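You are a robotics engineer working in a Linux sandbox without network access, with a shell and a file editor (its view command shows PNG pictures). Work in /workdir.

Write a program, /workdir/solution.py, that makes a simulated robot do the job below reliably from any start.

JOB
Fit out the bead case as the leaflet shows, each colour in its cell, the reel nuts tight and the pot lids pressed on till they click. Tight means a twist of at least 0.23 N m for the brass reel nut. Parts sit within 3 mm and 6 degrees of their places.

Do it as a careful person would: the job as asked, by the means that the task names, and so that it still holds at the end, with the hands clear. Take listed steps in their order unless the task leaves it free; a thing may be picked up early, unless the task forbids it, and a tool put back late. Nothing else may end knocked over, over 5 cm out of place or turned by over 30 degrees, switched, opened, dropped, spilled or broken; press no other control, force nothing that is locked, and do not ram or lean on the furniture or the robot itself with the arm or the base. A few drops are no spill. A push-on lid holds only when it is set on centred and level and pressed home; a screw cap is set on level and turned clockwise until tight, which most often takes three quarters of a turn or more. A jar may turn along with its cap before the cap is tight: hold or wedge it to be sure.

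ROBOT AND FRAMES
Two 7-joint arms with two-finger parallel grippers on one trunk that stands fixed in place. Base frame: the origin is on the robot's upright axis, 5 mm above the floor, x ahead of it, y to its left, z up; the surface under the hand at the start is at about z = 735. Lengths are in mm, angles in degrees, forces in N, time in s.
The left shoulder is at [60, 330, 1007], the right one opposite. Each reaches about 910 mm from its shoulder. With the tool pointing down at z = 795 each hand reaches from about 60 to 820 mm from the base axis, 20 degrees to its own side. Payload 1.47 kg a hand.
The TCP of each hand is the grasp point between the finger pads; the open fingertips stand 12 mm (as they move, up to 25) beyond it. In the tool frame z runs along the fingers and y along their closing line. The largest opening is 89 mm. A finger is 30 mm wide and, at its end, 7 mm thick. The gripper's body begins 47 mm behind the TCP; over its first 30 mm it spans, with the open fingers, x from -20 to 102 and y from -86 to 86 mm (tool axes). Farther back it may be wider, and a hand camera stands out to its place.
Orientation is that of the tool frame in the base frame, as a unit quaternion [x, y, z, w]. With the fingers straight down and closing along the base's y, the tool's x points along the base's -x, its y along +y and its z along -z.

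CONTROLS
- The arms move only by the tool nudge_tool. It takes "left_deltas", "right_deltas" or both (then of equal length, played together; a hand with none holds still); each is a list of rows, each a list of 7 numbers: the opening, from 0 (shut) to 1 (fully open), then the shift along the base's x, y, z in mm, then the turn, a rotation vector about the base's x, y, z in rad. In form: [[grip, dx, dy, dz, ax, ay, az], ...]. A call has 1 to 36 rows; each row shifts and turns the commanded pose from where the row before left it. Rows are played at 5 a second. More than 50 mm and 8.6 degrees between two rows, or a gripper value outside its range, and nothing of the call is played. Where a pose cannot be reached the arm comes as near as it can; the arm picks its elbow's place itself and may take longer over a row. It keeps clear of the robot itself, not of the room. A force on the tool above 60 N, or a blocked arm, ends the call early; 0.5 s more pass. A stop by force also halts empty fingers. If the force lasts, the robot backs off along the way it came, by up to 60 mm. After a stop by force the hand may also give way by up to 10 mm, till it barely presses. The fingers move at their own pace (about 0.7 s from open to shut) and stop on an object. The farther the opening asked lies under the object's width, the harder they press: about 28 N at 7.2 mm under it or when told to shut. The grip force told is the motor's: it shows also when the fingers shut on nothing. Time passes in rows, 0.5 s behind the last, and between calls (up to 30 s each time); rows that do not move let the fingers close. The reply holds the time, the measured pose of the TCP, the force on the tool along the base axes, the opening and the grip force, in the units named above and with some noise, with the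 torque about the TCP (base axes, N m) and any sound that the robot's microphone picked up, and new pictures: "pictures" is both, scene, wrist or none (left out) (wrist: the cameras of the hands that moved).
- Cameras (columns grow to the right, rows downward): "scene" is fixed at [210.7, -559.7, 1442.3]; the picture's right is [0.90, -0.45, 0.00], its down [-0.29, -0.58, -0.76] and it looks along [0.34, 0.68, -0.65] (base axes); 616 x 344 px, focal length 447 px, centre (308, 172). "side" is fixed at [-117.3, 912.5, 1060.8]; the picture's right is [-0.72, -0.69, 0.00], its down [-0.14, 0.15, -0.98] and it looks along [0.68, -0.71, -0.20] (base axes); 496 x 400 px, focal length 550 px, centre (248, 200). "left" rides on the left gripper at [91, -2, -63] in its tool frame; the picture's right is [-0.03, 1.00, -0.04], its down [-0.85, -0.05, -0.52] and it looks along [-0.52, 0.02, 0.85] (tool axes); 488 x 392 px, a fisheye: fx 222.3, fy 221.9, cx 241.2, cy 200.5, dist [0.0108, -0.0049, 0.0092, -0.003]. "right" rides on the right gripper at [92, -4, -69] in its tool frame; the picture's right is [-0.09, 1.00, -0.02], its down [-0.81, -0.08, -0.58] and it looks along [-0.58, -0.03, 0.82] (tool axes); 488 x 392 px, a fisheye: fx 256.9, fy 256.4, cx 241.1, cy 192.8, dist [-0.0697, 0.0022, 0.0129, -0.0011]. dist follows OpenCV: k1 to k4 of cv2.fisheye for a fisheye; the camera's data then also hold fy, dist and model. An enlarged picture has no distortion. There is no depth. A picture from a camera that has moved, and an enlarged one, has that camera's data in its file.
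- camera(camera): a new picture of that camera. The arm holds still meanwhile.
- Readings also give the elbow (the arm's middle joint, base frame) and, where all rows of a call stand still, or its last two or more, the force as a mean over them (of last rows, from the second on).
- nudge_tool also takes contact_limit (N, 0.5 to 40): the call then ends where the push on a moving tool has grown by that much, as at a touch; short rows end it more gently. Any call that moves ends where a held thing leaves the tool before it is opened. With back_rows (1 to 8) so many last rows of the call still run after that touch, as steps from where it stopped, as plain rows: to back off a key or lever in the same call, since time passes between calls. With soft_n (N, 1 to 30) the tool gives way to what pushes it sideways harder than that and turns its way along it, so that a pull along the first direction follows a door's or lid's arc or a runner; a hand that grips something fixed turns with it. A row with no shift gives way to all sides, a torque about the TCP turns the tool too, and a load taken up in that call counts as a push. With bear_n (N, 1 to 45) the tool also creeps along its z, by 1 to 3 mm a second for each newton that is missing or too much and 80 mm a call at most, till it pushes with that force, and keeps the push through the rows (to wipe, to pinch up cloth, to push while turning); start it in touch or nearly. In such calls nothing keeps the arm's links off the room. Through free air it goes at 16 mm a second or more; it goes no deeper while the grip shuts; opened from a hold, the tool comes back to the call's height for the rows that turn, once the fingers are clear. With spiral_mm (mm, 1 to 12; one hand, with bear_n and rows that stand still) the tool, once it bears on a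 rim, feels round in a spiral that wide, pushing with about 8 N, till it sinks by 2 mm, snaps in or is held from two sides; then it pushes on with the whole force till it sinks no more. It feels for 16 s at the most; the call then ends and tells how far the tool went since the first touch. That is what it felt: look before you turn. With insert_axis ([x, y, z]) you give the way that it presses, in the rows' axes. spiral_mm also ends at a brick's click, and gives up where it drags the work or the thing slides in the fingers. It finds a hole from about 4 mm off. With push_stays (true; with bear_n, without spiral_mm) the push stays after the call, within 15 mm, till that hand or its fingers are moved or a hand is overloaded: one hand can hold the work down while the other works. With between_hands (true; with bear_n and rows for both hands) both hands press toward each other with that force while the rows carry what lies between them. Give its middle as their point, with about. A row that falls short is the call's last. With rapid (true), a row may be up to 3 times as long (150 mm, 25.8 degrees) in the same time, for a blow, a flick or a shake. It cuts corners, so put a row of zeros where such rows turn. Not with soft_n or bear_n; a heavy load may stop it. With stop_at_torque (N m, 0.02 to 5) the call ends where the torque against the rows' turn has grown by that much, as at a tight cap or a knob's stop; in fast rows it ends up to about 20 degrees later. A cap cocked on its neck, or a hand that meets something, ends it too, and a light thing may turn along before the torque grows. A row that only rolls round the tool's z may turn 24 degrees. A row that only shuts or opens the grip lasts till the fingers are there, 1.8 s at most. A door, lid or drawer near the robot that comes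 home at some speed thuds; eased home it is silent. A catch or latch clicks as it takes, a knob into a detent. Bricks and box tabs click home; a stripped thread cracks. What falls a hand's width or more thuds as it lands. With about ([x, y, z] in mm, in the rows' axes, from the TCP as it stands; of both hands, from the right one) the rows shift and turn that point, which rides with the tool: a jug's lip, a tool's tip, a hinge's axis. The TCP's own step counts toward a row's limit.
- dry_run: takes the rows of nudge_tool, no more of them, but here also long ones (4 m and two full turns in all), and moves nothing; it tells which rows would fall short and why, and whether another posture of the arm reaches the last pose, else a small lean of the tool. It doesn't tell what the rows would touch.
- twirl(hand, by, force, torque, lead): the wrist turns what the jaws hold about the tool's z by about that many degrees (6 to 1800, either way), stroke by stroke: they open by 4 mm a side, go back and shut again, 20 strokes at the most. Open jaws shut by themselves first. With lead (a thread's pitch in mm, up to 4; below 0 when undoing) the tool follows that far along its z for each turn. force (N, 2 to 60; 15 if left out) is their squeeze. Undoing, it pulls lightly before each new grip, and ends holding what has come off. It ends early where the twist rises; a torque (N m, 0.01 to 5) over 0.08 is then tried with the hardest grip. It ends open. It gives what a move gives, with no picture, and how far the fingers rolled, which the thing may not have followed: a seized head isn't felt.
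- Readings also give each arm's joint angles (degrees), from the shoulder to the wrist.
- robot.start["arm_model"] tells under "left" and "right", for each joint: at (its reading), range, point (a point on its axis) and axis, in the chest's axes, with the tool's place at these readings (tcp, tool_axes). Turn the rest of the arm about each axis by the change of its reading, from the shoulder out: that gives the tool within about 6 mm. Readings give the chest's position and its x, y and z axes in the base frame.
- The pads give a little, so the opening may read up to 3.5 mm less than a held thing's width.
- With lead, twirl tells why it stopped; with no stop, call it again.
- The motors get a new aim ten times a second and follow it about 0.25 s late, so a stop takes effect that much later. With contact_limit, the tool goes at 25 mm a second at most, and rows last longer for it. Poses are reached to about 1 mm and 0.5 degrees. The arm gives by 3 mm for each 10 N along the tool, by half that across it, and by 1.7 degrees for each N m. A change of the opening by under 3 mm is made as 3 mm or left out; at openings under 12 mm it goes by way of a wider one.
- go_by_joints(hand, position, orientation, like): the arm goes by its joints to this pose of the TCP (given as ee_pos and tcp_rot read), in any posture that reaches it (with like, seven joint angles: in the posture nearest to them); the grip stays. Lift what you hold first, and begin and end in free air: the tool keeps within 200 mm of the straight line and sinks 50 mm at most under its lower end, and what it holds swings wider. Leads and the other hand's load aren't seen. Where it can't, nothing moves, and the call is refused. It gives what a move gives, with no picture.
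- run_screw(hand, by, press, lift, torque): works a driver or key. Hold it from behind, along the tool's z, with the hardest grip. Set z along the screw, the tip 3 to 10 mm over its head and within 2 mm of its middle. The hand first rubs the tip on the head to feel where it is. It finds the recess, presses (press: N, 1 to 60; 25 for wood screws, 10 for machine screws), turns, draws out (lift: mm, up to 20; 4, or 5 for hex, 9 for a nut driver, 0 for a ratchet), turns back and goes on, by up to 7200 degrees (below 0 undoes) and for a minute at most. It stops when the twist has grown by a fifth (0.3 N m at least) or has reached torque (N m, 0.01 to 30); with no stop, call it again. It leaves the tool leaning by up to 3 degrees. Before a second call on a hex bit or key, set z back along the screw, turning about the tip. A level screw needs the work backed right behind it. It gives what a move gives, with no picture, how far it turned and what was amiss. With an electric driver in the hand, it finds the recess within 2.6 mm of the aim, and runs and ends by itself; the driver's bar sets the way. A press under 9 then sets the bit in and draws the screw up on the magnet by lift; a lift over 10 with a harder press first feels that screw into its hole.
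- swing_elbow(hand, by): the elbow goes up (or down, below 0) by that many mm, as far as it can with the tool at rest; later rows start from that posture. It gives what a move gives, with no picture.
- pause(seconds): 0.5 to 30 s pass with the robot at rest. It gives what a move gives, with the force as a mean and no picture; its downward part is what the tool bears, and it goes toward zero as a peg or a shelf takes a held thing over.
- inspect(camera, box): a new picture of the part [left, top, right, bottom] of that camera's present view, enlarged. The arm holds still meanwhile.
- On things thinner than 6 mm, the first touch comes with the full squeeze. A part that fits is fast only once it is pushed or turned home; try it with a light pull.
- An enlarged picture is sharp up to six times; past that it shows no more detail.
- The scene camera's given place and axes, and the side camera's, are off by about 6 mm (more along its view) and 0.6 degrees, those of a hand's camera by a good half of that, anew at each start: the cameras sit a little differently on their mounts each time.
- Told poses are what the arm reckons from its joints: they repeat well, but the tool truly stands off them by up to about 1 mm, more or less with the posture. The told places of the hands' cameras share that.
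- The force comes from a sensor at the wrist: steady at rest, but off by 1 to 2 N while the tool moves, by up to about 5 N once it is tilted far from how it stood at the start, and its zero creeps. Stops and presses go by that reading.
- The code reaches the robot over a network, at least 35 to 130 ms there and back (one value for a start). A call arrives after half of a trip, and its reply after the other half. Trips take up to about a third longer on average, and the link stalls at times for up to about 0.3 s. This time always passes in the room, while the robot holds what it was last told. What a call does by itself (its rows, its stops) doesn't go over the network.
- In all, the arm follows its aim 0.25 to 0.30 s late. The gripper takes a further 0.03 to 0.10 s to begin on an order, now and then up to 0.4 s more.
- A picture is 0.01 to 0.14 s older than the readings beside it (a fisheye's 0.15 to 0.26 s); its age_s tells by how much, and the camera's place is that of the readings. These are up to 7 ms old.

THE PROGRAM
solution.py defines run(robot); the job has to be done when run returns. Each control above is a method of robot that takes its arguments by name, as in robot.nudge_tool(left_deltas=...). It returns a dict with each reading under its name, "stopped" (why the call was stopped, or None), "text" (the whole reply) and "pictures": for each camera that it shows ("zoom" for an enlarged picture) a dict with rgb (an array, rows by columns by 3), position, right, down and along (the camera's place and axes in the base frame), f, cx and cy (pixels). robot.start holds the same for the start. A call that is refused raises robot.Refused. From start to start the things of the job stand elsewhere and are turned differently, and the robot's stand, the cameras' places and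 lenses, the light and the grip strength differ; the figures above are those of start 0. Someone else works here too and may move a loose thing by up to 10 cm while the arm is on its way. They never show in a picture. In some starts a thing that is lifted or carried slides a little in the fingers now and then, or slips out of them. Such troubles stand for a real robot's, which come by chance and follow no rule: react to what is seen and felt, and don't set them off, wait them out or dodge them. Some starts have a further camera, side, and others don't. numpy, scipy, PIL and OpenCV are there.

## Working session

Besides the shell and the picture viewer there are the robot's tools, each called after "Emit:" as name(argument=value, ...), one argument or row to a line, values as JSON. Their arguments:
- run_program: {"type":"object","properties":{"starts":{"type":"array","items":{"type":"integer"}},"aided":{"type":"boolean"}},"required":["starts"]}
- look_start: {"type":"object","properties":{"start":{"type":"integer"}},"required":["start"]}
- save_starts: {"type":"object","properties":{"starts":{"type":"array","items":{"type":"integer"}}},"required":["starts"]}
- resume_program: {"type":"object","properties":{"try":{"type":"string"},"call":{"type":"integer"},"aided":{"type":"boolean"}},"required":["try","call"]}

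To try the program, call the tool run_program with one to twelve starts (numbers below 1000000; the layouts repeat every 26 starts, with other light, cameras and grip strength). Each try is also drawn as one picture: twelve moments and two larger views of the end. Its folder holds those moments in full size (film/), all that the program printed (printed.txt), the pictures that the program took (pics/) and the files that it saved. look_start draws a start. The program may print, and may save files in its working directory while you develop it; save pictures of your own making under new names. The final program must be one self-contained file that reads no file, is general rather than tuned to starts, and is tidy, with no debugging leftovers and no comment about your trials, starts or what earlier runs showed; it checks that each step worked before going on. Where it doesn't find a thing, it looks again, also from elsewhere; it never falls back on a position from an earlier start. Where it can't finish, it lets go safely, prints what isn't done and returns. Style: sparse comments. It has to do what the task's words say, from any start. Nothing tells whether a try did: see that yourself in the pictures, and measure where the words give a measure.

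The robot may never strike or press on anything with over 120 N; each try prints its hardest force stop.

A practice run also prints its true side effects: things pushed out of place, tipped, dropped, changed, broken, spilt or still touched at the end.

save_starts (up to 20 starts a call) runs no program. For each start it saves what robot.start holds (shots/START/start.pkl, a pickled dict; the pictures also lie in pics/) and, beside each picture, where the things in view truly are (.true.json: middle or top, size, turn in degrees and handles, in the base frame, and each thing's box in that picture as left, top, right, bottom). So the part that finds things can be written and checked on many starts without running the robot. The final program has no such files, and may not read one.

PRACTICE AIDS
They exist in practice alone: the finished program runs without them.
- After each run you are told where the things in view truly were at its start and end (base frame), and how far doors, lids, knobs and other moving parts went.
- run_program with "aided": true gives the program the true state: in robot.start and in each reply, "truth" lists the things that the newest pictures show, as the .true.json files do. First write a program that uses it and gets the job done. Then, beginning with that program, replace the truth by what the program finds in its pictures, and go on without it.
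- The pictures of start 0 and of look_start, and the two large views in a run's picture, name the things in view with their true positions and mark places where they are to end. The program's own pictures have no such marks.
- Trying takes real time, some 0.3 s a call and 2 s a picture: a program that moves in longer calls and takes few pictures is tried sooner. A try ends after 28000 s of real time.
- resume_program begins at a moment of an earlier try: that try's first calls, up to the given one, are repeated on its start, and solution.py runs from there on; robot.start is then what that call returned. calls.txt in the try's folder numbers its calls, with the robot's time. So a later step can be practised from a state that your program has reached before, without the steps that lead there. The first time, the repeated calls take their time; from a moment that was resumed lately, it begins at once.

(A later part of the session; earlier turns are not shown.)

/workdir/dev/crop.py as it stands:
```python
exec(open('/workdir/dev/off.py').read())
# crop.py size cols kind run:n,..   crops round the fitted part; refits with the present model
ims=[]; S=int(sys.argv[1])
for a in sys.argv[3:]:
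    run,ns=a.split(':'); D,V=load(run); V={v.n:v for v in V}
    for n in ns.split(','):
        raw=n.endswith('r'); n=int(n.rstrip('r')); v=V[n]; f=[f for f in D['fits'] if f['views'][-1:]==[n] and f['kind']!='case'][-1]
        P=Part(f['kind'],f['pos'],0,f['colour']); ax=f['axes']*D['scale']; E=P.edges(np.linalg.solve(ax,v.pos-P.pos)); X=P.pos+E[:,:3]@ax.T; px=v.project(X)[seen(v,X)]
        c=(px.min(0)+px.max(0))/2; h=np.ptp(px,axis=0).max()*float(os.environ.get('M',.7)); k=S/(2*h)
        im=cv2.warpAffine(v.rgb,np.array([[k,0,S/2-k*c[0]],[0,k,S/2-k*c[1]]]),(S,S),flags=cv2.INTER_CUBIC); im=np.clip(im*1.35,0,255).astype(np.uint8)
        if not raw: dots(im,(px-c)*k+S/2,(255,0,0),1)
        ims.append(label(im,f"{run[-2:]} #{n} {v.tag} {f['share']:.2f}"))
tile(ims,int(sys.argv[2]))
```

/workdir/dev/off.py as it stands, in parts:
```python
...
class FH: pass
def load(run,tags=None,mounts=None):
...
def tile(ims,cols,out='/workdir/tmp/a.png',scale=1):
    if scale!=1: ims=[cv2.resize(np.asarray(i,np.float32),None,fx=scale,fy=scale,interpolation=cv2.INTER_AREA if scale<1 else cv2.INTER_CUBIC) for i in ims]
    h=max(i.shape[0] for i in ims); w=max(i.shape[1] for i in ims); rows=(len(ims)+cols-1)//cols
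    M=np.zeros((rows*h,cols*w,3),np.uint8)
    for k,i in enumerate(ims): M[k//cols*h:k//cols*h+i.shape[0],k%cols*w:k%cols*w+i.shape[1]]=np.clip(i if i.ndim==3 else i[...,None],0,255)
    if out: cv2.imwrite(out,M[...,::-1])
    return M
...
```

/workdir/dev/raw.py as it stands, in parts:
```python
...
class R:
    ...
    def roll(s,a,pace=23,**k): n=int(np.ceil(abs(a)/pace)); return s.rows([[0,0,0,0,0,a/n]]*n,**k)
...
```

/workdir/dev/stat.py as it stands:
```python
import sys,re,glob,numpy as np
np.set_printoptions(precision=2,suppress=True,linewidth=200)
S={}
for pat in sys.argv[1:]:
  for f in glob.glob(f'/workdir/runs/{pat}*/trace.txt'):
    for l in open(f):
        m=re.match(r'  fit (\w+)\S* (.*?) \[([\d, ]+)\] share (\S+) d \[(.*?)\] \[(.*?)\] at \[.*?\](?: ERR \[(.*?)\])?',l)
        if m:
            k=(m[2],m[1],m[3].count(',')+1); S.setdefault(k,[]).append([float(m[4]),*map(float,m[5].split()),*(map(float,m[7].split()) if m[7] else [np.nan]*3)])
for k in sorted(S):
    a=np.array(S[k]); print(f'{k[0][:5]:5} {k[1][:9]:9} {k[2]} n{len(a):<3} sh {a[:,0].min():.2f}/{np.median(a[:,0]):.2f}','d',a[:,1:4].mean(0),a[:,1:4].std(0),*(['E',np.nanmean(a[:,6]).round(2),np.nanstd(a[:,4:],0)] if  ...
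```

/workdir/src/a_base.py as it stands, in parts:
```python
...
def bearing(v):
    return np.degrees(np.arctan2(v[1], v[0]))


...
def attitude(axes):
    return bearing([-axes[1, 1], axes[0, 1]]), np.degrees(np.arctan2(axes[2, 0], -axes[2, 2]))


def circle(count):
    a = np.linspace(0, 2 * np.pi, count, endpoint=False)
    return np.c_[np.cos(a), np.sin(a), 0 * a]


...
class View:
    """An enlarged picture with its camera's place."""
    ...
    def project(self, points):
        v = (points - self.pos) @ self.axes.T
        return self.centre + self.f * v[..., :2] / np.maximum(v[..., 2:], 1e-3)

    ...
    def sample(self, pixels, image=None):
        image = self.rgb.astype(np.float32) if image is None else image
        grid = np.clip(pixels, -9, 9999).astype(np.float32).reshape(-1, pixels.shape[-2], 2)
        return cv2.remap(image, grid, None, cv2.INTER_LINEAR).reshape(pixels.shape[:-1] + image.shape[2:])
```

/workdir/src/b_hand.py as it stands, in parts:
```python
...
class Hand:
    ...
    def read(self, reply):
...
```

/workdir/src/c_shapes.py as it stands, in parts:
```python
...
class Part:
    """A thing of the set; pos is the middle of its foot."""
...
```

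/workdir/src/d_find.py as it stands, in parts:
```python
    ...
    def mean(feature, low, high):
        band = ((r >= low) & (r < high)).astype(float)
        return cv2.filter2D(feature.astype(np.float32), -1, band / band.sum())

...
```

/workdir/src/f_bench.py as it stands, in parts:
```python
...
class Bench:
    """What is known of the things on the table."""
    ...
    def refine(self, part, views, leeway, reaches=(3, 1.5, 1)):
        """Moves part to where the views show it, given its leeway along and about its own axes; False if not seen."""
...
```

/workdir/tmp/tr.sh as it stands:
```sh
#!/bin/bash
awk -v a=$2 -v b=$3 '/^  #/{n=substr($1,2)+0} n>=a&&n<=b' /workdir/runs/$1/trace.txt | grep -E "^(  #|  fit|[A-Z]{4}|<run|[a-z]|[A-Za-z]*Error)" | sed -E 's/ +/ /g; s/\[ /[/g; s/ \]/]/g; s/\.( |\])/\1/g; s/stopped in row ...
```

```bash
cd /workdir; cat > tmp/ang.py <<'P'
exec(open('/workdir/dev/off.py').read())
L=pickle.load(open(f'runs/{sys.argv[1]}/shots.pkl','rb')); D=pickle.load(open(f'runs/{sys.argv[2]}/log.pkl','rb')); hn=sys.argv[3]
b=Bench.__new__(Bench); b.scale=D['scale']; f=[f for f in D['fits'] if f['kind']=='nut' and f['who'].startswith('off_seat')][1]
case=Part('case',f['case'][0]); case.axes=f['case'][1]; nut=Part('nut',f['pos']); ims=[]; pol=[]; ref=None
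for tag,out,p,q in L:
    h=FH(); h.pos=p; h.axes=Rotation.from_quat(q).as_matrix(); h.opening=36; h.tint=D['tints'][hn]; h.mount=D['mounts'][hn]
    z,w=[View(o,h) for o in out]; b.refine(case,[w],[2,2,.1,0,0,1]); b.refine(nut,[z],[2,2,.01,0,0,0],(2,1,.5))
    cy=bearing(case.axes[:,0]); G=nut.pos+np.array([r*circle(1440)@rz(cy).T+11.8*UP for r in np.arange(9.5,11.6,.1)]); P=z.sample(z.project(G))[...,:2].mean(2)
    k=int(round(((bearing(z.pos-nut.pos)-cy)%360)*4)) if ref is None else k
    P=np.roll(P,720-k,1)[:,720-240:720+240]; s=P[6:16].mean(0); s=s-ndimage.gaussian_filter1d(s,40); c=(s*np.hanning(480)*np.exp(-2j*np.pi*np.arange(480)/60)).sum()
    ref=c if ref is None else ref; print(tag,round(cy,2),round(case.share,2),round(nut.share,2),'angle',round(np.angle(c/ref,deg=True)/24,2),round(abs(c)))
    ims.append(z.rgb); pol.append(P)
a=tile(ims[:1]+ims[-1:],2,out=None,scale=.7); tile([a,cv2.resize(np.vstack(pol)*1.8,(480,a.shape[0]))],2)
P
python tmp/ang.py 026_start26 023_start26 left
```

```text
.05 93.8 0.77 0.12 angle -0.0 146
0.11 93.8 0.79 0.17 angle 0.22 116
0.16 93.79 0.74 0.21 angle -5.75 76
slow 93.36 0.81 0.12 angle 1.55 307
slow 93.47 0.8 0.16 angle -6.93 162
fast 93.74 0.82 0.16 angle 1.46 218
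fast 93.78 0.81 0.11 angle -0.5 189
rapid 93.78 0.82 0.12 angle -5.46 415
rapid 93.81 0.81 0.13 angle -3.96 399
impact 93.79 0.82 0.11 angle 1.53 48
impact 93.84 0.85 0.19 angle 0.56 78
impact 93.7 0.83 0.17 angle -0.99 79
```

View /workdir/tmp/a.png

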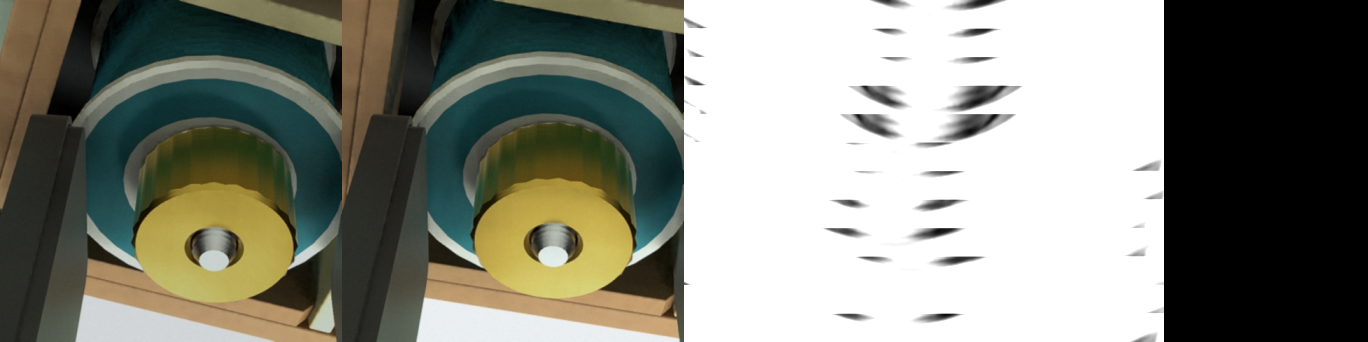

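```bash
cd /workdir; sed -i "s/nut=Part('nut',f\['pos'\]);/nut=Part('nut',[477.5,187.5,774.4]);/; s/\[2,2,.01,0,0,0\],(2,1,.5)/[2,2,.01,0,0,0],(3,2,1,.5)/; s/np.vstack(pol)\*1.8/(np.vstack(pol)-90)*2.2/; s/a=tile(ims\[:1\]+ims\[-1:\],2,out=None,scale=.7); tile(\[a,\(.*\)a.shape\[0\]))\],2)/tile([\1 360))],1)/" tmp/ang.py; python tmp/ang.py 026_start26 023_start26 left
```

```text
.05 93.8 0.77 0.7 angle 0.0 75
0.11 93.8 0.79 0.83 angle 2.73 172
0.16 93.79 0.74 0.78 angle 1.87 156
slow 93.36 0.81 0.66 angle 6.2 63
slow 93.47 0.8 0.76 angle 5.55 144
fast 93.74 0.82 0.78 angle -6.46 156
fast 93.78 0.81 0.76 angle -6.75 120
rapid 93.78 0.82 0.78 angle -6.71 189
rapid 93.81 0.81 0.82 angle -4.9 181
impact 93.79 0.82 0.83 angle -5.47 108
impact 93.84 0.85 0.79 angle -5.3 64
impact 93.7 0.83 0.83 angle -4.47 187
```

View /workdir/tmp/a.png

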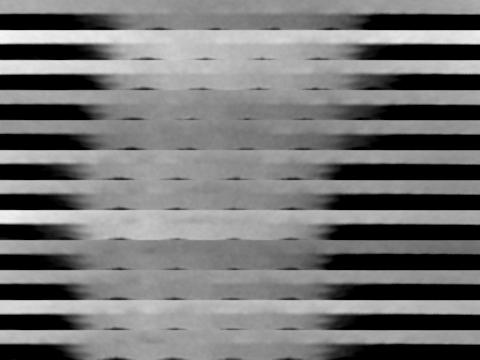

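```bash
cd /workdir; cat > dev/sum.py <<'P'
import sys,re,glob
for pat in sys.argv[1:]:
  for f in sorted(glob.glob(f'/workdir/runs/{pat}*/trace.txt')):
    out=[]; prev=''
    for l in open(f):
        if l.startswith('STEP'): out.append([l.split()[1][:2],0,''])
        elif l.startswith('TROUBLE') and out: out[-1][2]+='!'
        elif l.startswith('  #') and out:
            w=l.split()[3]
            if w.startswith('ease<put_in') and not prev.startswith('ease<put_in'): out[-1][1]+=1
            if 'feel<set_down' in w and 'feel<set_down' not in prev: out[-1][2]+='>'
            if 'out of reach' in l or 'short by' in l: out[-1][2]+='r'
            if 'left the tool' in l: out[-1][2]+='D'
            if 'heard' in l and 'snap' not in l: out[-1][2]+='H'
            prev=w
    print(f.split('/')[-2][9:],' '.join(f"{a}{b if b!=1 else ''}{c}" for a,b,c in out))
P
python dev/sum.py 023; python dev/stat.py 023 | cut -c1-120; tmp/tr.sh 023_start30 74 77 150; tmp/tr.sh 023_start55 783 791 170
```

```text
26 lo sh sh sh re re nu nu> po po0! po po po po po li li li li li li
28 lo sh sh sh re re nu nu0rrr! nu0rrr! po0rrr! po po po po po po li li li li li li
30 lo0! lo sh sh sh re3 re nu nu po po0! po po po po po li li li li li li
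32 lo9 sh sh sh3 re re nu nu po po po0! po po> po po li li li li li li
34 lo sh sh sh re re nu> nu po po po po po po> li li> li> li li li5
36 lo sh2 sh sh17!> sh re re nu nu po po0>! po po po po po li> li li li li li
53 lo sh sh sh re re nu4 nu0! nu po po po po po po li li li li li2 li
55 lo15 sh sh sh re re nu nu po po po0!> po po po po li li li li li li
case  find_case 1 n383 sh 0.36/0.70 d [ 0.01 -0.04 -0.  ] [0.5  0.46 0.45] E -0.71 [0.6  0.57 0.49]
case  find_case 2 n160 sh 0.41/0.63 d [-0.01  0.03  0.05] [0.18 0.18 0.48] E -0.65 [0.59 0.57 0.51]
case  find_case 3 n6   sh 0.63/0.68 d [-0.33  0.17  0.13] [0.42 0.25 0.15] E -0.29 [0.68 0.71 0.17]
case  line_up   1 n160 sh 0.36/0.66 d [-0.02  0.03  0.05] [0.29 0.26 0.27] E -0.64 [0.59 0.57 0.54]
lid   grip      1 n102 sh 0.72/0.88 d [0.13 0.07 0.19] [0.37 0.39 0.42] E -0.57 [0.79 0.6  0.58]
lid   grip      2 n51  sh 0.75/0.87 d [0.09 0.01 0.31] [0.22 0.14 0.5 ] E -0.46 [0.78 0.6  0.52]
lid   off_seat  1 n96  sh 0.69/0.87 d [-0.09  0.13 -0.07] [0.78 0.66 0.3 ] E 0.12 [0.73 0.66 0.84]
lid   see_load  1 n192 sh 0.27/0.72 d [-0.07 -0.   -0.82] [0.59 0.24 2.01] E -1.34 [1.01 0.77 2.34]
long  grip      1 n17  sh 0.33/0.81 d [ 0.22 -0.17 -0.01] [1.11 0.35 0.32] E -0.82 [0.89 0.87 0.83]
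long  grip      2 n8   sh 0.60/0.83 d [ 0.01 -0.    0.09] [0.15 0.08 0.33] E -0.69 [0.37 0.97 0.8 ]
long  off_seat  1 n72  sh 0.01/0.09 d [ 0.01  0.01 -0.64] [0.08 0.04 1.52] E 12.64 [0.61 0.78 9.92]
long  see_load  1 n32  sh 0.55/0.90 d [-0.15  0.03  1.14] [0.55 0.27 1.36] E 0.97 [0.8  1.45 1.72]
nut   grip      1 n66  sh 0.00/0.88 d [0.11 0.02 0.16] [0.42 0.49 0.26]
nut   grip      2 n32  sh 0.57/0.82 d [-0.    0.03  0.15] [0.19 0.15 0.37]
nut   off_seat  1 n90  sh 0.05/0.71 d [-0.03  0.02 -0.05] [0.07 0.1  2.82]
nut   see_load  1 n60  sh 0.47/0.82 d [-0.21 -0.01 -0.25] [0.75 0.26 0.72]
pot   grip      1 n112 sh 0.00/0.59 d [0.48 0.06 0.05] [0.74 0.51 0.16] E -0.74 [0.78 0.72 0.37]
pot   grip      2 n52  sh 0.38/0.57 d [0.03 0.02 0.03] [0.25 0.15 0.12] E -0.76 [0.83 0.7  0.36]
pot   off_seat  1 n48  sh 0.26/0.41 d [-0.07  0.06  0.  ] [0.49 0.5  0.  ] E -0.77 [0.78 0.81 0.45]
pot   see_load  1 n194 sh 0.17/0.44 d [-0.02  0.01  0.08] [0.83 0.22 0.87] E -0.61 [0.77 0.81 0.92]
reel  grip      1 n32  sh 0.91/0.98 d [ 0.08  0.05 -0.02] [0.33 0.24 0.42] E -0.43 [0.72 0.7  0.56]
reel  grip      2 n16  sh 0.89/0.96 d [-0.04  0.03 -0.11] [0.22 0.17 0.63] E -0.53 [0.78 0.72 0.76]
reel  off_seat  1 n192 sh 0.00/0.10 d [ 0.01  0.01 -0.44] [0.17 0.12 1.4 ] E 20.97 [ 0.79  0.43 14.42]
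reel  see_load  1 n64  sh 0.30/0.95 d [-0.05  0.   -0.02] [0.45 0.26 0.45] E -0.29 [0.89 0.58 0.72]
short grip      1 n50  sh 0.52/0.85 d [-0.06 -0.06  0.17] [0.85 0.34 0.6 ] E -0.54 [0.88 0.71 0.63]
short grip      2 n25  sh 0.55/0.80 d [-0.01 -0.04  0.2 ] [0.2  0.13 0.55] E -0.52 [0.76 0.68 0.49]
short off_seat  1 n192 sh 0.00/0.15 d [-0.02  0.01 -0.47] [0.11 0.04 1.27] E 13.3 [0.55 0.59 9.76]
short see_load  1 n100 sh 0.52/0.90 d [ 0.3  -0.02  0.91] [0.62 0.29 1.14] E 1.09 [0.71 0.59 1.64]
 #74 t163 R go<park<travel [329.6 -560.4 1029.2] [-39.9 -0.1] F [-0.1 0.3 -0.6] T 0.0 o 0.0
 #75 t164 R park<park<travel [330.4 -559.6 1030.3] [-39.9 -0.1] F [0.3 -0.4 -0.4] T 0.0 o 0.0
 #76 t169 L go<travel<grip [689.6 81.5 878.9] [-91.3 0] F [0.1 0.4 0.2] T 0.01 o 26.7
 fit grip<pick long divider [77] share 0.33 d [0 0 0] [0 0 0] at [689.47 55.22 736.84] ERR [-3.53 -0.78 -1.16]
TROUBLE the long divider is not where it was
 #783 t1055 L ease<grip<pick [703.3 192.5 817.3] [-14.6 10.2] F [-1.8 0.3 -0.5] T 0.0 o 58.1
 #784 t1056 L ease<grip<pick [703.6 192.3 816.1] [-15 9.7] F [-1.8 0.3 -0.6] T 0.0 o 58.1
 #785 t1059 L lower<grip<pick [703.5 192.6 791] [-15 9.7] F [-1.6 0.4 -0.6] T 0.0 o 58.1
 #786 t1060 L rest<jaws<grip [703.5 192.5 791.1] [-15 9.9] F [-1.8 0.2 -0.2] T 0.01 o 45.1 g 22.9
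 #787 t1062 L pick [703.4 192.5 827.2] [-15 10] F [-1.4 0.3 -1.6] T 0.0 o 45.1
 #788 t1066 L go<travel<line_up [592.4 -125.4 893.8] [-103.5 10.1] F [-1.9 0 -1.1] T 0.04 o 45.1
 fit see_load<line_up pot [789] share 0.19 d [0 0 0] [0 0 0] at [591.88 -127.07 834.65] ERR [-1.13 -1.93 -0.35]
 fit see_load<line_up pot [789] share 0.28 d [-2.94 -0.03 -1.63] [0 -0.28 0] at [592.54 -124.21 833.01] ERR [-0.44 1.06 -1.99]
TROUBLE the pot has shifted in the fingers
 #790 t1070 L go<travel<set_down [509 61.2 879.5] [-30 10.1] F [-1.5 0 -1.2] T 0.02 o 45.1
 #791 t1071 L go<set_down<recover [508.5 61.2 851.3] [-30 10.1] F [-2 -0.2 -0.8] T 0.03 o 45.1
```

```bash
cd /workdir; f(){ tmp/tr.sh $1 $2 $3 150 | grep -vE "ease|go<" ; }; f 023_start55 74 108; echo; f 023_start32 74 106; echo; grep -n STEP runs/023_start36/trace.txt | sed -n 3,5p
```

```text
 fit grip<pick long divider [75] share 1.00 d [-0.05 -0.18 0.01] [0 0 -0.05] at [666.09 -218.8 731.77] ERR [0.09 -0.8 -1.23]
 fit grip<pick long divider [77] share 0.79 d [-0.06 0.06 0.14] [0 0 0.06] at [666.01 -218.84 731.91] ERR [0.01 -0.84 -1.09]
 fit grip<pick long divider [75, 77] share 0.90 d [-0.09 0.03 0.22] [0 0 0.03] at [666.04 -218.87 731.99] ERR [0.04 -0.87 -1.01]
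 #85 t170 R lower<grip<pick [659.4 -244.3 773.8] [75 -0.2] F [-0.2 0.1 0.2] T 0.01 o 16.7
 #86 t171 R lower<grip<pick [659.3 -244.4 773.1] [75 -0.2] F [-0.4 0.1 0] T 0.0 o 16.7
 #87 t172 R rest<jaws<grip [659.9 -243.6 772.9] [75 -0.2] F [-0.3 0.2 0.1] T 0.0 o 4.1 g 25.7
 #88 t174 R pick [659 -243.9 808.7] [75 -0.2] F [-0.5 -0.1 -0.4] T 0.01 o 4.1
 fit see_load<line_up long divider [90] share 0.72 d [0.48 0.37 0] [0 0 0] at [525.73 -191.6 835.45] ERR [-0.31 -0.62 -0.55]
 fit see_load<line_up long divider [90] share 0.88 d [-1.57 0.22 3.77] [0 0.57 0] at [524.88 -193.48 839.22] ERR [-1.09 -2.36 3.22]
 fit find_case<line_up case [90] share 0.88 d [-0.19 -0.03 -0.1] [0 0 -0.03] at [526.95 -191.87 731.75] ERR [-0.05 0.13 -1.25]
 fit see_load<line_up long divider [92] share 0.92 d [-0.32 -0.52 0] [0 0 0] at [526.9 -191.9 777.77] ERR [-1.13 -2.86 3.77]
 fit see_load<line_up long divider [92] share 0.92 d [0.4 -0.48 0.49] [0 1.15 0] at [527.2 -191.25 778.26] ERR [-0.68 -1.95 4.26]
 fit line_up case [92] share 0.92 d [0.23 0.33 -0.04] [0 0 0] at [527.13 -192.22 731.71] ERR [0.13 -0.22 -1.29]
 fit find_case<line_up case [90, 92] share 0.78 d [0.17 0.2 -0.17] [0 0 -0.02] at [527.04 -192.11 731.68] ERR [0.04 -0.11 -1.32]
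 #100 t186 R lower [515.9 -213.1 807.8] [61.8 0.3] F [-0.5 -0.2 -0.1] T 0.0 o 4.1 TOUCH3
 #101 t187 R lower [514.7 -213.5 806.2] [61.7 0.5] F [0.1 -1.4 1.1] T 0.02 o 4.1
 #102 t188 R lower [514.4 -213.2 805.2] [61.8 0.7] F [-0.4 0.1 -0.1] T 0.0 o 4.1 TOUCH2
 #103 t189 R lower [513.9 -213.8 804.1] [61.8 0.8] F [0 -0.6 0.8] T -0.04 o 4.1
 #104 t190 R lower [513.7 -213.8 802.9] [61.7 0.7] F [-0.6 -0.3 0.3] T -0.02 o 4.1 TOUCH3
 #105 t191 R lower [512.7 -213.8 801.8] [61.7 0.7] F [0.4 -0.2 0] T -0.02 o 4.1
 #106 t194 R lower [512.7 -213.3 782.1] [61.7 0.3] F [-0.3 -0.1 -0.1] T -0.01 o 4.1 TOUCH12
 #107 t194 R lower [512.6 -213.4 781.7] [61.8 0.1] F [0.7 1.3 2.8] T -0.02 o 4.1
 #108 t195 R lower [512.5 -213.6 781.4] [61.7 -0.2] F [1.2 0.9 4.4] T -0.02 o 4.1

 #74 t140 R feel_level<get_bearings [430.5 -80.4 800.2] [-0.2 0.1] F [0.1 -0.1 0] T 0.0 o 0.0
case [580.73 -71.91 735.15] -120.51027704989968 1.075850006450668 [array([-2.32, 2.36, 10.79, 0.37, -0.1 , -0.01]), array([-3.53, 0.56, -5.36, -0.19, 
STEP long divider 74
 fit grip<pick long divider [76] share 0.80 d [-0.91 -0.83 0] [0 0 0.11] at [733.29 -56.74 740.25] ERR [0.29 -1.74 -0.75]
 fit grip<pick long divider [78] share 0.75 d [0 0.06 -0.13] [0 0 0] at [733.23 -56.72 740.12] ERR [0.23 -1.72 -0.88]
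 fit grip<pick long divider [76, 78] share 0.77 d [-0.13 0.01 -0.08] [0 0 -0.01] at [733.23 -56.86 740.17] ERR [0.23 -1.86 -0.83]
 #86 t177 R lower<grip<pick [722.2 -81.8 781.1] [67.1 9.7] F [0.8 -0.2 -0.1] T 0.02 o 16.8
 #87 t178 R rest<jaws<grip [722.3 -81.8 781.4] [67.1 9.6] F [0.8 -0.1 0.5] T 0.01 o 3.9 g 26.3
 #88 t180 R pick [721.9 -82.3 817] [67.2 9.6] F [0.5 -0.3 -0.4] T 0.02 o 3.9
 fit see_load<line_up long divider [90] share 0.72 d [0 0.14 0] [0 0 0] at [579.94 -71.67 839] ERR [-1.06 -1.63 0]
 fit see_load<line_up long divider [90] share 0.70 d [-1.15 0.13 3.11] [0 2.26 0] at [579.37 -72.66 842.11] ERR [-1.31 -2.08 3.11]
 fit find_case<line_up case [90] share 0.81 d [-1.41 0.75 0.05] [0 0 0.15] at [582.08 -71.08 735.2] ERR [1.08 -0.08 -0.8]
 fit see_load<line_up long divider [92] share 0.55 d [0 0.07 0] [0 0 0] at [581.98 -71.44 782.4] ERR [-1.02 -2.39 -0.6]
 fit see_load<line_up long divider [92] share 0.66 d [-0.81 0.09 2.76] [0 1.65 0] at [581.55 -72.12 785.16] ERR [-1.21 -2.68 2.16]
 fit line_up case [92] share 0.85 d [-0.1 -0.2 0.26] [0 0 -0.04] at [581.96 -70.89 735.46] ERR [0.96 0.11 -0.54]
 fit find_case<line_up case [90, 92] share 0.78 d [-0.07 -0.12 0.3] [0 0 -0.02] at [582.01 -70.96 735.45] ERR [1.01 0.04 -0.55]
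 #95 t189 R lower [568.8 -94.5 815] [59.5 9.5] F [0.9 0.1 -0.1] T 0.03 o 3.9 TOUCH5
 #96 t190 R lower [567.9 -95.5 813.2] [59.4 9.8] F [0 -0.6 0.7] T 0.01 o 4.5
 #97 t192 R lower [567.8 -95.4 806.7] [59.5 9.3] F [0.5 0 -0.4] T 0.01 o 3.9 TOUCH6
 #98 t192 R lower [566.7 -95.6 804.5] [59.5 9.5] F [0.7 -0.4 -0.3] T 0.03 o 3.9
 #99 t194 R lower [566.7 -95.5 804.9] [59.5 9.3] F [0.6 0 -0.4] T 0.01 o 3.9 TOUCH2
 #100 t194 R lower [566.3 -95.7 802.2] [59.5 9.8] F [1.9 -0.7 0.8] T 0.03 o 4.5
 #101 t195 R lower [565.5 -96 799.1] [59.4 9.3] F [2.2 -0.2 -0.3] T -0.01 o 3.9
 #102 t197 R lower [565.8 -96 794.3] [59.4 9.3] F [1.3 0.6 -0.1] T 0.0 o 3.9 TOUCH5
 #103 t198 R lower [565.8 -95.9 794.3] [59.4 9.4] F [1.8 0.5 3.2] T 0.01 o 3.9
 #104 t198 R lower [565.7 -95.9 794.2] [59.5 9.5] F [1.5 1.3 7.2] T -0.01 o 4.5
 #105 t199 R let_up [565.8 -96 794.2] [59.4 9.3] F [1 0.7 0.1] T -0.01 o 3.9
 #106 t200 R put_in [565.8 -95.9 799.6] [59.4 9.5] F [0.2 -0.4 -0.1] T -0.02 o 3.9

144:STEP short divider 2 147
191:STEP short divider 3 179
414:STEP short divider 3 394
```

```bash
cd /workdir; cat > dev/slides.py <<'P'
exec(open('/workdir/dev/off.py').read())
for run in sorted(g for a in sys.argv[1:] for g in glob.glob(f'/workdir/runs/{a}*')):
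    D=pickle.load(open(run+'/log.pkl','rb')); E={e['n']:e for e in D['log']}; done=set(); out=[]; cnt=0
    for f in D['fits']:
        n=f['views'][-1] if f['views'] else 0
        if f['who'].startswith('grip'): hold=None
        if f['who'].startswith('see_load') and n not in done:
            done.add(n); e=E[n]; A=Rotation.from_quat(e['quat']).as_matrix(); c=f['p0']+f['a0'][:,2]*D['scale']*HEIGHT[f['kind']]/2
            if hold is None: hold=(c-e['p'])@A
            T=[t for t in e['truth'] or [] if t['name'].endswith(f['kind']) and norm(c-t['centre'])<25]
            if T:
                d=(np.array(T[0]['centre'])-e['p'])@A-hold; cnt+=1
                if abs(d).max()>2.2 or T[0]['tilt']>1: out.append(f"{n}{f['kind'][:2]}{d.round(1)}t{T[0]['tilt']}")
    print(run[-7:],cnt,*out)
P
python dev/slides.py 022 023; tmp/tr.sh 023_start36 190 215 150 | grep -vE "ease|go<"
```

```text
 #193 t324 R lower<grip<pick [643.6 -92.6 785.1] [-28.4 0.3] F [-0.3 0.1 0.2] T 0.0 o 16.9
 #194 t325 R rest<jaws<grip [643.3 -92.3 785.3] [-28.2 0] F [-0.3 0.1 0.2] T 0.0 o 4.0 g 25.7
 #195 t327 R pick [642.9 -92.2 821.5] [-28.2 0] F [-0.1 0.1 -0.1] T 0.0 o 4.0
 fit see_load<line_up short divider [197] share 0.87 d [-0.28 0.02 0.01] [0 0 0] at [597.18 101.25 843.15] ERR [1.22 0.2 0.15]
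 fit see_load<line_up short divider [197] share 0.84 d [-0.22 0.03 2.08] [0 -2 0] at [597.24 101.25 845.22] ERR [0.78 0.25 2.22]
 fit find_case<line_up case [197] share 0.74 d [-0.54 0.52 1.02] [0 0 -0.04] at [603.54 157.38 740.57] ERR [0.54 0.38 0.57]
 fit see_load<line_up short divider [199] share 0.81 d [0.39 0.19 0.01] [0 0 0] at [597.82 101.57 784.82] ERR [0.89 0.57 -0.18]
 fit see_load<line_up short divider [199] share 0.93 d [0.41 0.24 4.43] [0 -0.04 0] at [597.87 101.61 789.23] ERR [0.93 0.62 4.23]
 fit line_up case [199] share 0.74 d [-0.18 0.22 -0.09] [0 0 0.04] at [603.78 157.53 740.48] ERR [0.78 0.53 0.48]
 fit find_case<line_up case [197, 199] share 0.69 d [-0.11 0.1 0.9] [0 0 0.06] at [603.66 157.47 740.45] ERR [0.66 0.47 0.45]
 #203 t340 R lower [569.5 104 787.5] [-5.8 0.4] F [-0.3 -0.2 0.7] T -0.01 o 4.0 TOUCH18
 #204 t341 R lower [569.5 103.7 787.5] [-5.8 0.4] F [0.1 0.9 3.6] T -0.03 o 4.0
 #205 t342 R lower [569.5 103.7 787.5] [-5.8 0.4] F [0.6 -0.1 7.5] T 0.0 o 4.0
 #206 t343 R let_up [569.5 103.8 787.4] [-5.7 0.4] F [-0.5 -0.4 2.5] T 0.01 o 4.0
 #207 t344 R let_up [570 103.9 788.1] [-5.8 0.6] F [-0.6 -0.5 0.1] T -0.05 o 4.0
 #208 t345 R put_in [570 103.8 793.9] [-5.8 0.6] F [-0.2 -0.3 -0.2] T -0.01 o 4.0
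 #211 t348 R lower [570.9 104.4 787] [-5.8 -0.1] F [-0.2 -0.2 0.5] T 0.0 o 4.0 TOUCH4
 #212 t349 R lower [571 104.1 787] [-5.8 -0.1] F [-1.2 -0.3 5] T 0.01 o 4.0
 #213 t350 R lower [571 104 787] [-5.8 0] F [-0.5 -0.6 7.5] T -0.01 o 4.0
 #214 t351 R let_up [570.4 103.9 787] [-5.8 -0.3] F [-0.2 0.4 0.8] T -0.01 o 4.0
 #215 t352 R put_in [570.5 103.6 791.3] [-5.8 -0.4] F [-0.2 -0.3 -0.2] T 0.0 o 4.0Traceback (most recent call last):
  File "/workdir/dev/slides.py", line 9, in <module>
    if hold is None: hold=(c-e['p'])@A
       ^^^^
NameError: name 'hold' is not defined
```

```bash
cd /workdir; sed -i "s/startswith('grip')/startswith(('grip','pick'))/" dev/slides.py; python dev/slides.py 022 023
```

```text
start26 36 558po[-2.2  0.3 -0.7]t0
start28 33 228re[ 2.4 -0.7 -1.6]t0 476po[-2.5  0.1 -0.5]t0 478po[-2.3  0.3 -0.4]t0 494po[-2.2  0.1 -0.4]t0
start37 5
start26 30 126sh[ 0.6  0.7 -0.9]t2
start28 30
start30 30 132lo[ 1.3 -0.3 -2.2]t0 669po[-2.7  0.1 -1.4]t0
start32 30 92lo[ 2.7 -0.5 -0.4]t0
start34 30 120sh[-0.1  0.   1.8]t2 236re[-2.5  0.2  1.5]t1
start36 32
start53 30 185sh[ 0.2 -0.  -1.1]t2
start55 31
```

```bash
cd /workdir; cat > dev/score.py <<'P'
exec(open('/workdir/dev/off.py').read())
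ALL={}
for run in sorted(g for a in sys.argv[1:] for g in glob.glob(f'/workdir/runs/{a}*')):
    D=pickle.load(open(run+'/log.pkl','rb')); out={}
    for e in D['log']:
        if e['tag']!='off_seat' or not e['truth']: continue
        f=max([f for f in D['fits'] if f['views']==[e['n']] and f['kind']!='case'],key=lambda f:f['share']); k=f['kind']
        c=[t for t in e['truth'] if 'case' in t['name']][0]; T=[t for t in e['truth'] if t['name'].endswith(k) and norm(t['centre'][:2]-f['pos'][:2])<15]
        if k not in('pot','lid','reel') or not T: continue
        A=f['case'][1]; q=((np.array(T[0]['centre'])-c['centre'])@A)[:2]-CELLS*D['scale']; q=q[norm(q,axis=1).argmin()]
        m=((f['pos']-f['case'][0])@A)[:2]-CELLS*D['scale']; m=m[norm(m,axis=1).argmin()]
        H=rz(attitude(Rotation.from_quat(e['quat']).as_matrix())[0]); out.setdefault(k,[]).append(norm(q)); ALL.setdefault(k,[]).append([*(A[:,:2]@q@H)[:2],*(A[:,:2]@(m-q)@H)[:2]])
    print(run[-7:],{k:round(float(max(v)),1) for k,v in out.items()})
for k,v in ALL.items(): print(k,'true off (heading frame), seen-true',np.mean(v,0),np.std(v,0))
P
python dev/score.py 023; n=$(grep STEP runs/023_start34/trace.txt | tail -1 | awk '{print $NF}'); tmp/tr.sh 023_start34 $n 2000 150 | grep fit;  M=.62 python dev/crop.py 250 4 023_start55:789,789r 022_start28:476,396
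```

```text
start26 {'reel': 0.5, 'pot': 1.9, 'lid': 2.5}
start28 {'reel': 1.9, 'pot': 1.4, 'lid': 1.1}
start30 {'reel': 0.4, 'pot': 2.0, 'lid': 2.0}
start32 {'reel': 0.9, 'pot': 1.1, 'lid': 1.2}
start34 {'reel': 1.5, 'pot': 1.5, 'lid': 1.9}
start36 {'reel': 0.5, 'pot': 2.2, 'lid': 1.5}
start53 {'reel': 0.7, 'pot': 1.5, 'lid': 2.0}
start55 {'reel': 1.3, 'pot': 1.9, 'lid': 1.9}
reel true off (heading frame), seen-true [-0.08 -0.23 -0.08  0.16] [0.74 0.53 0.6  0.35]
pot true off (heading frame), seen-true [-0.52  0.03  0.6  -0.01] [0.69 0.68 0.5  0.49]
lid true off (heading frame), seen-true [-0.38  0.04  0.58 -0.05] [0.88 0.65 0.41 0.41]
 fit grip<pick lid [1053] share 0.91 d [-0.51 -0.35 0.03] [0 0 0] at [609.19 339.51 729.83] ERR [-1.81 -0.49 -1.17]
 fit grip<pick lid [1055] share 0.87 d [0.32 -0.06 0.36] [0 0 0] at [609.51 339.45 730.19] ERR [-1.49 -0.55 -0.81]
 fit grip<pick lid [1053, 1055] share 0.88 d [0.15 -0.02 0.23] [0 0 0] at [609.34 339.49 730.06] ERR [-1.66 -0.51 -0.94]
 fit see_load<line_up lid [1065] share 0.82 d [-0.03 -0.63 0] [0 0 0] at [622.52 84.93 833.06] ERR [-1.47 0.92 -0.94]
 fit see_load<line_up lid [1065] share 0.71 d [-0.94 -0.53 -4.94] [0 -8.38 0] at [621.93 85.65 828.12] ERR [-2.6 2.17 -5.88]
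 fit find_case<line_up case [1065] share 0.57 d [-0.6 -1.27 0.25] [0 0 0.06] at [649.12 3.38 730.05] ERR [-0.88 0.38 -0.95]
 fit see_load<line_up lid [1067] share 0.76 d [-0.32 -0.12 0.03] [0 0 0] at [621.51 86.26 795.69] ERR [-1.49 0.26 -0.31]
 fit see_load<line_up lid [1067] share 0.58 d [-0.74 -0.08 -4.48] [0 -9.17 0] at [621.23 86.6 791.18] ERR [-2.35 1.17 -4.82]
 fit line_up case [1067] share 0.45 d [0.08 0.13 0.35] [0 0 0.03] at [649.25 3.31 730.41] ERR [-0.75 0.31 -0.59]
 fit find_case<line_up case [1065, 1067] share 0.51 d [-0.08 0.01 0.35] [0 0 0] at [649.14 3.46 730.15] ERR [-0.86 0.46 -0.85]
 fit find_case<off_seat case [1119] share 0.46 d [0.13 0.26 0.15] [0 0 -0.03] at [649.39 3.33 729.95] ERR [-0.61 0.33 -1.05]
 fit off_seat<make_fast lid [1119] share 0.86 d [-1.45 -1.47 0.18] [0.43 -0.77 0] at [619.98 87.21 781.97] ERR [-1.06 0.28 -0.03]
 fit find_case<off_seat case [1138] share 0.46 d [-0.1 -0.34 0.15] [0 0 -0.01] at [649.05 3.43 729.95] ERR [-0.95 0.43 -1.05]
 fit off_seat<make_fast lid [1138] share 0.83 d [-0.58 -1.13 -0.32] [0.93 -1.14 0] at [620 86.44 781.47] ERR [-1.08 -0.45 0.47]
```

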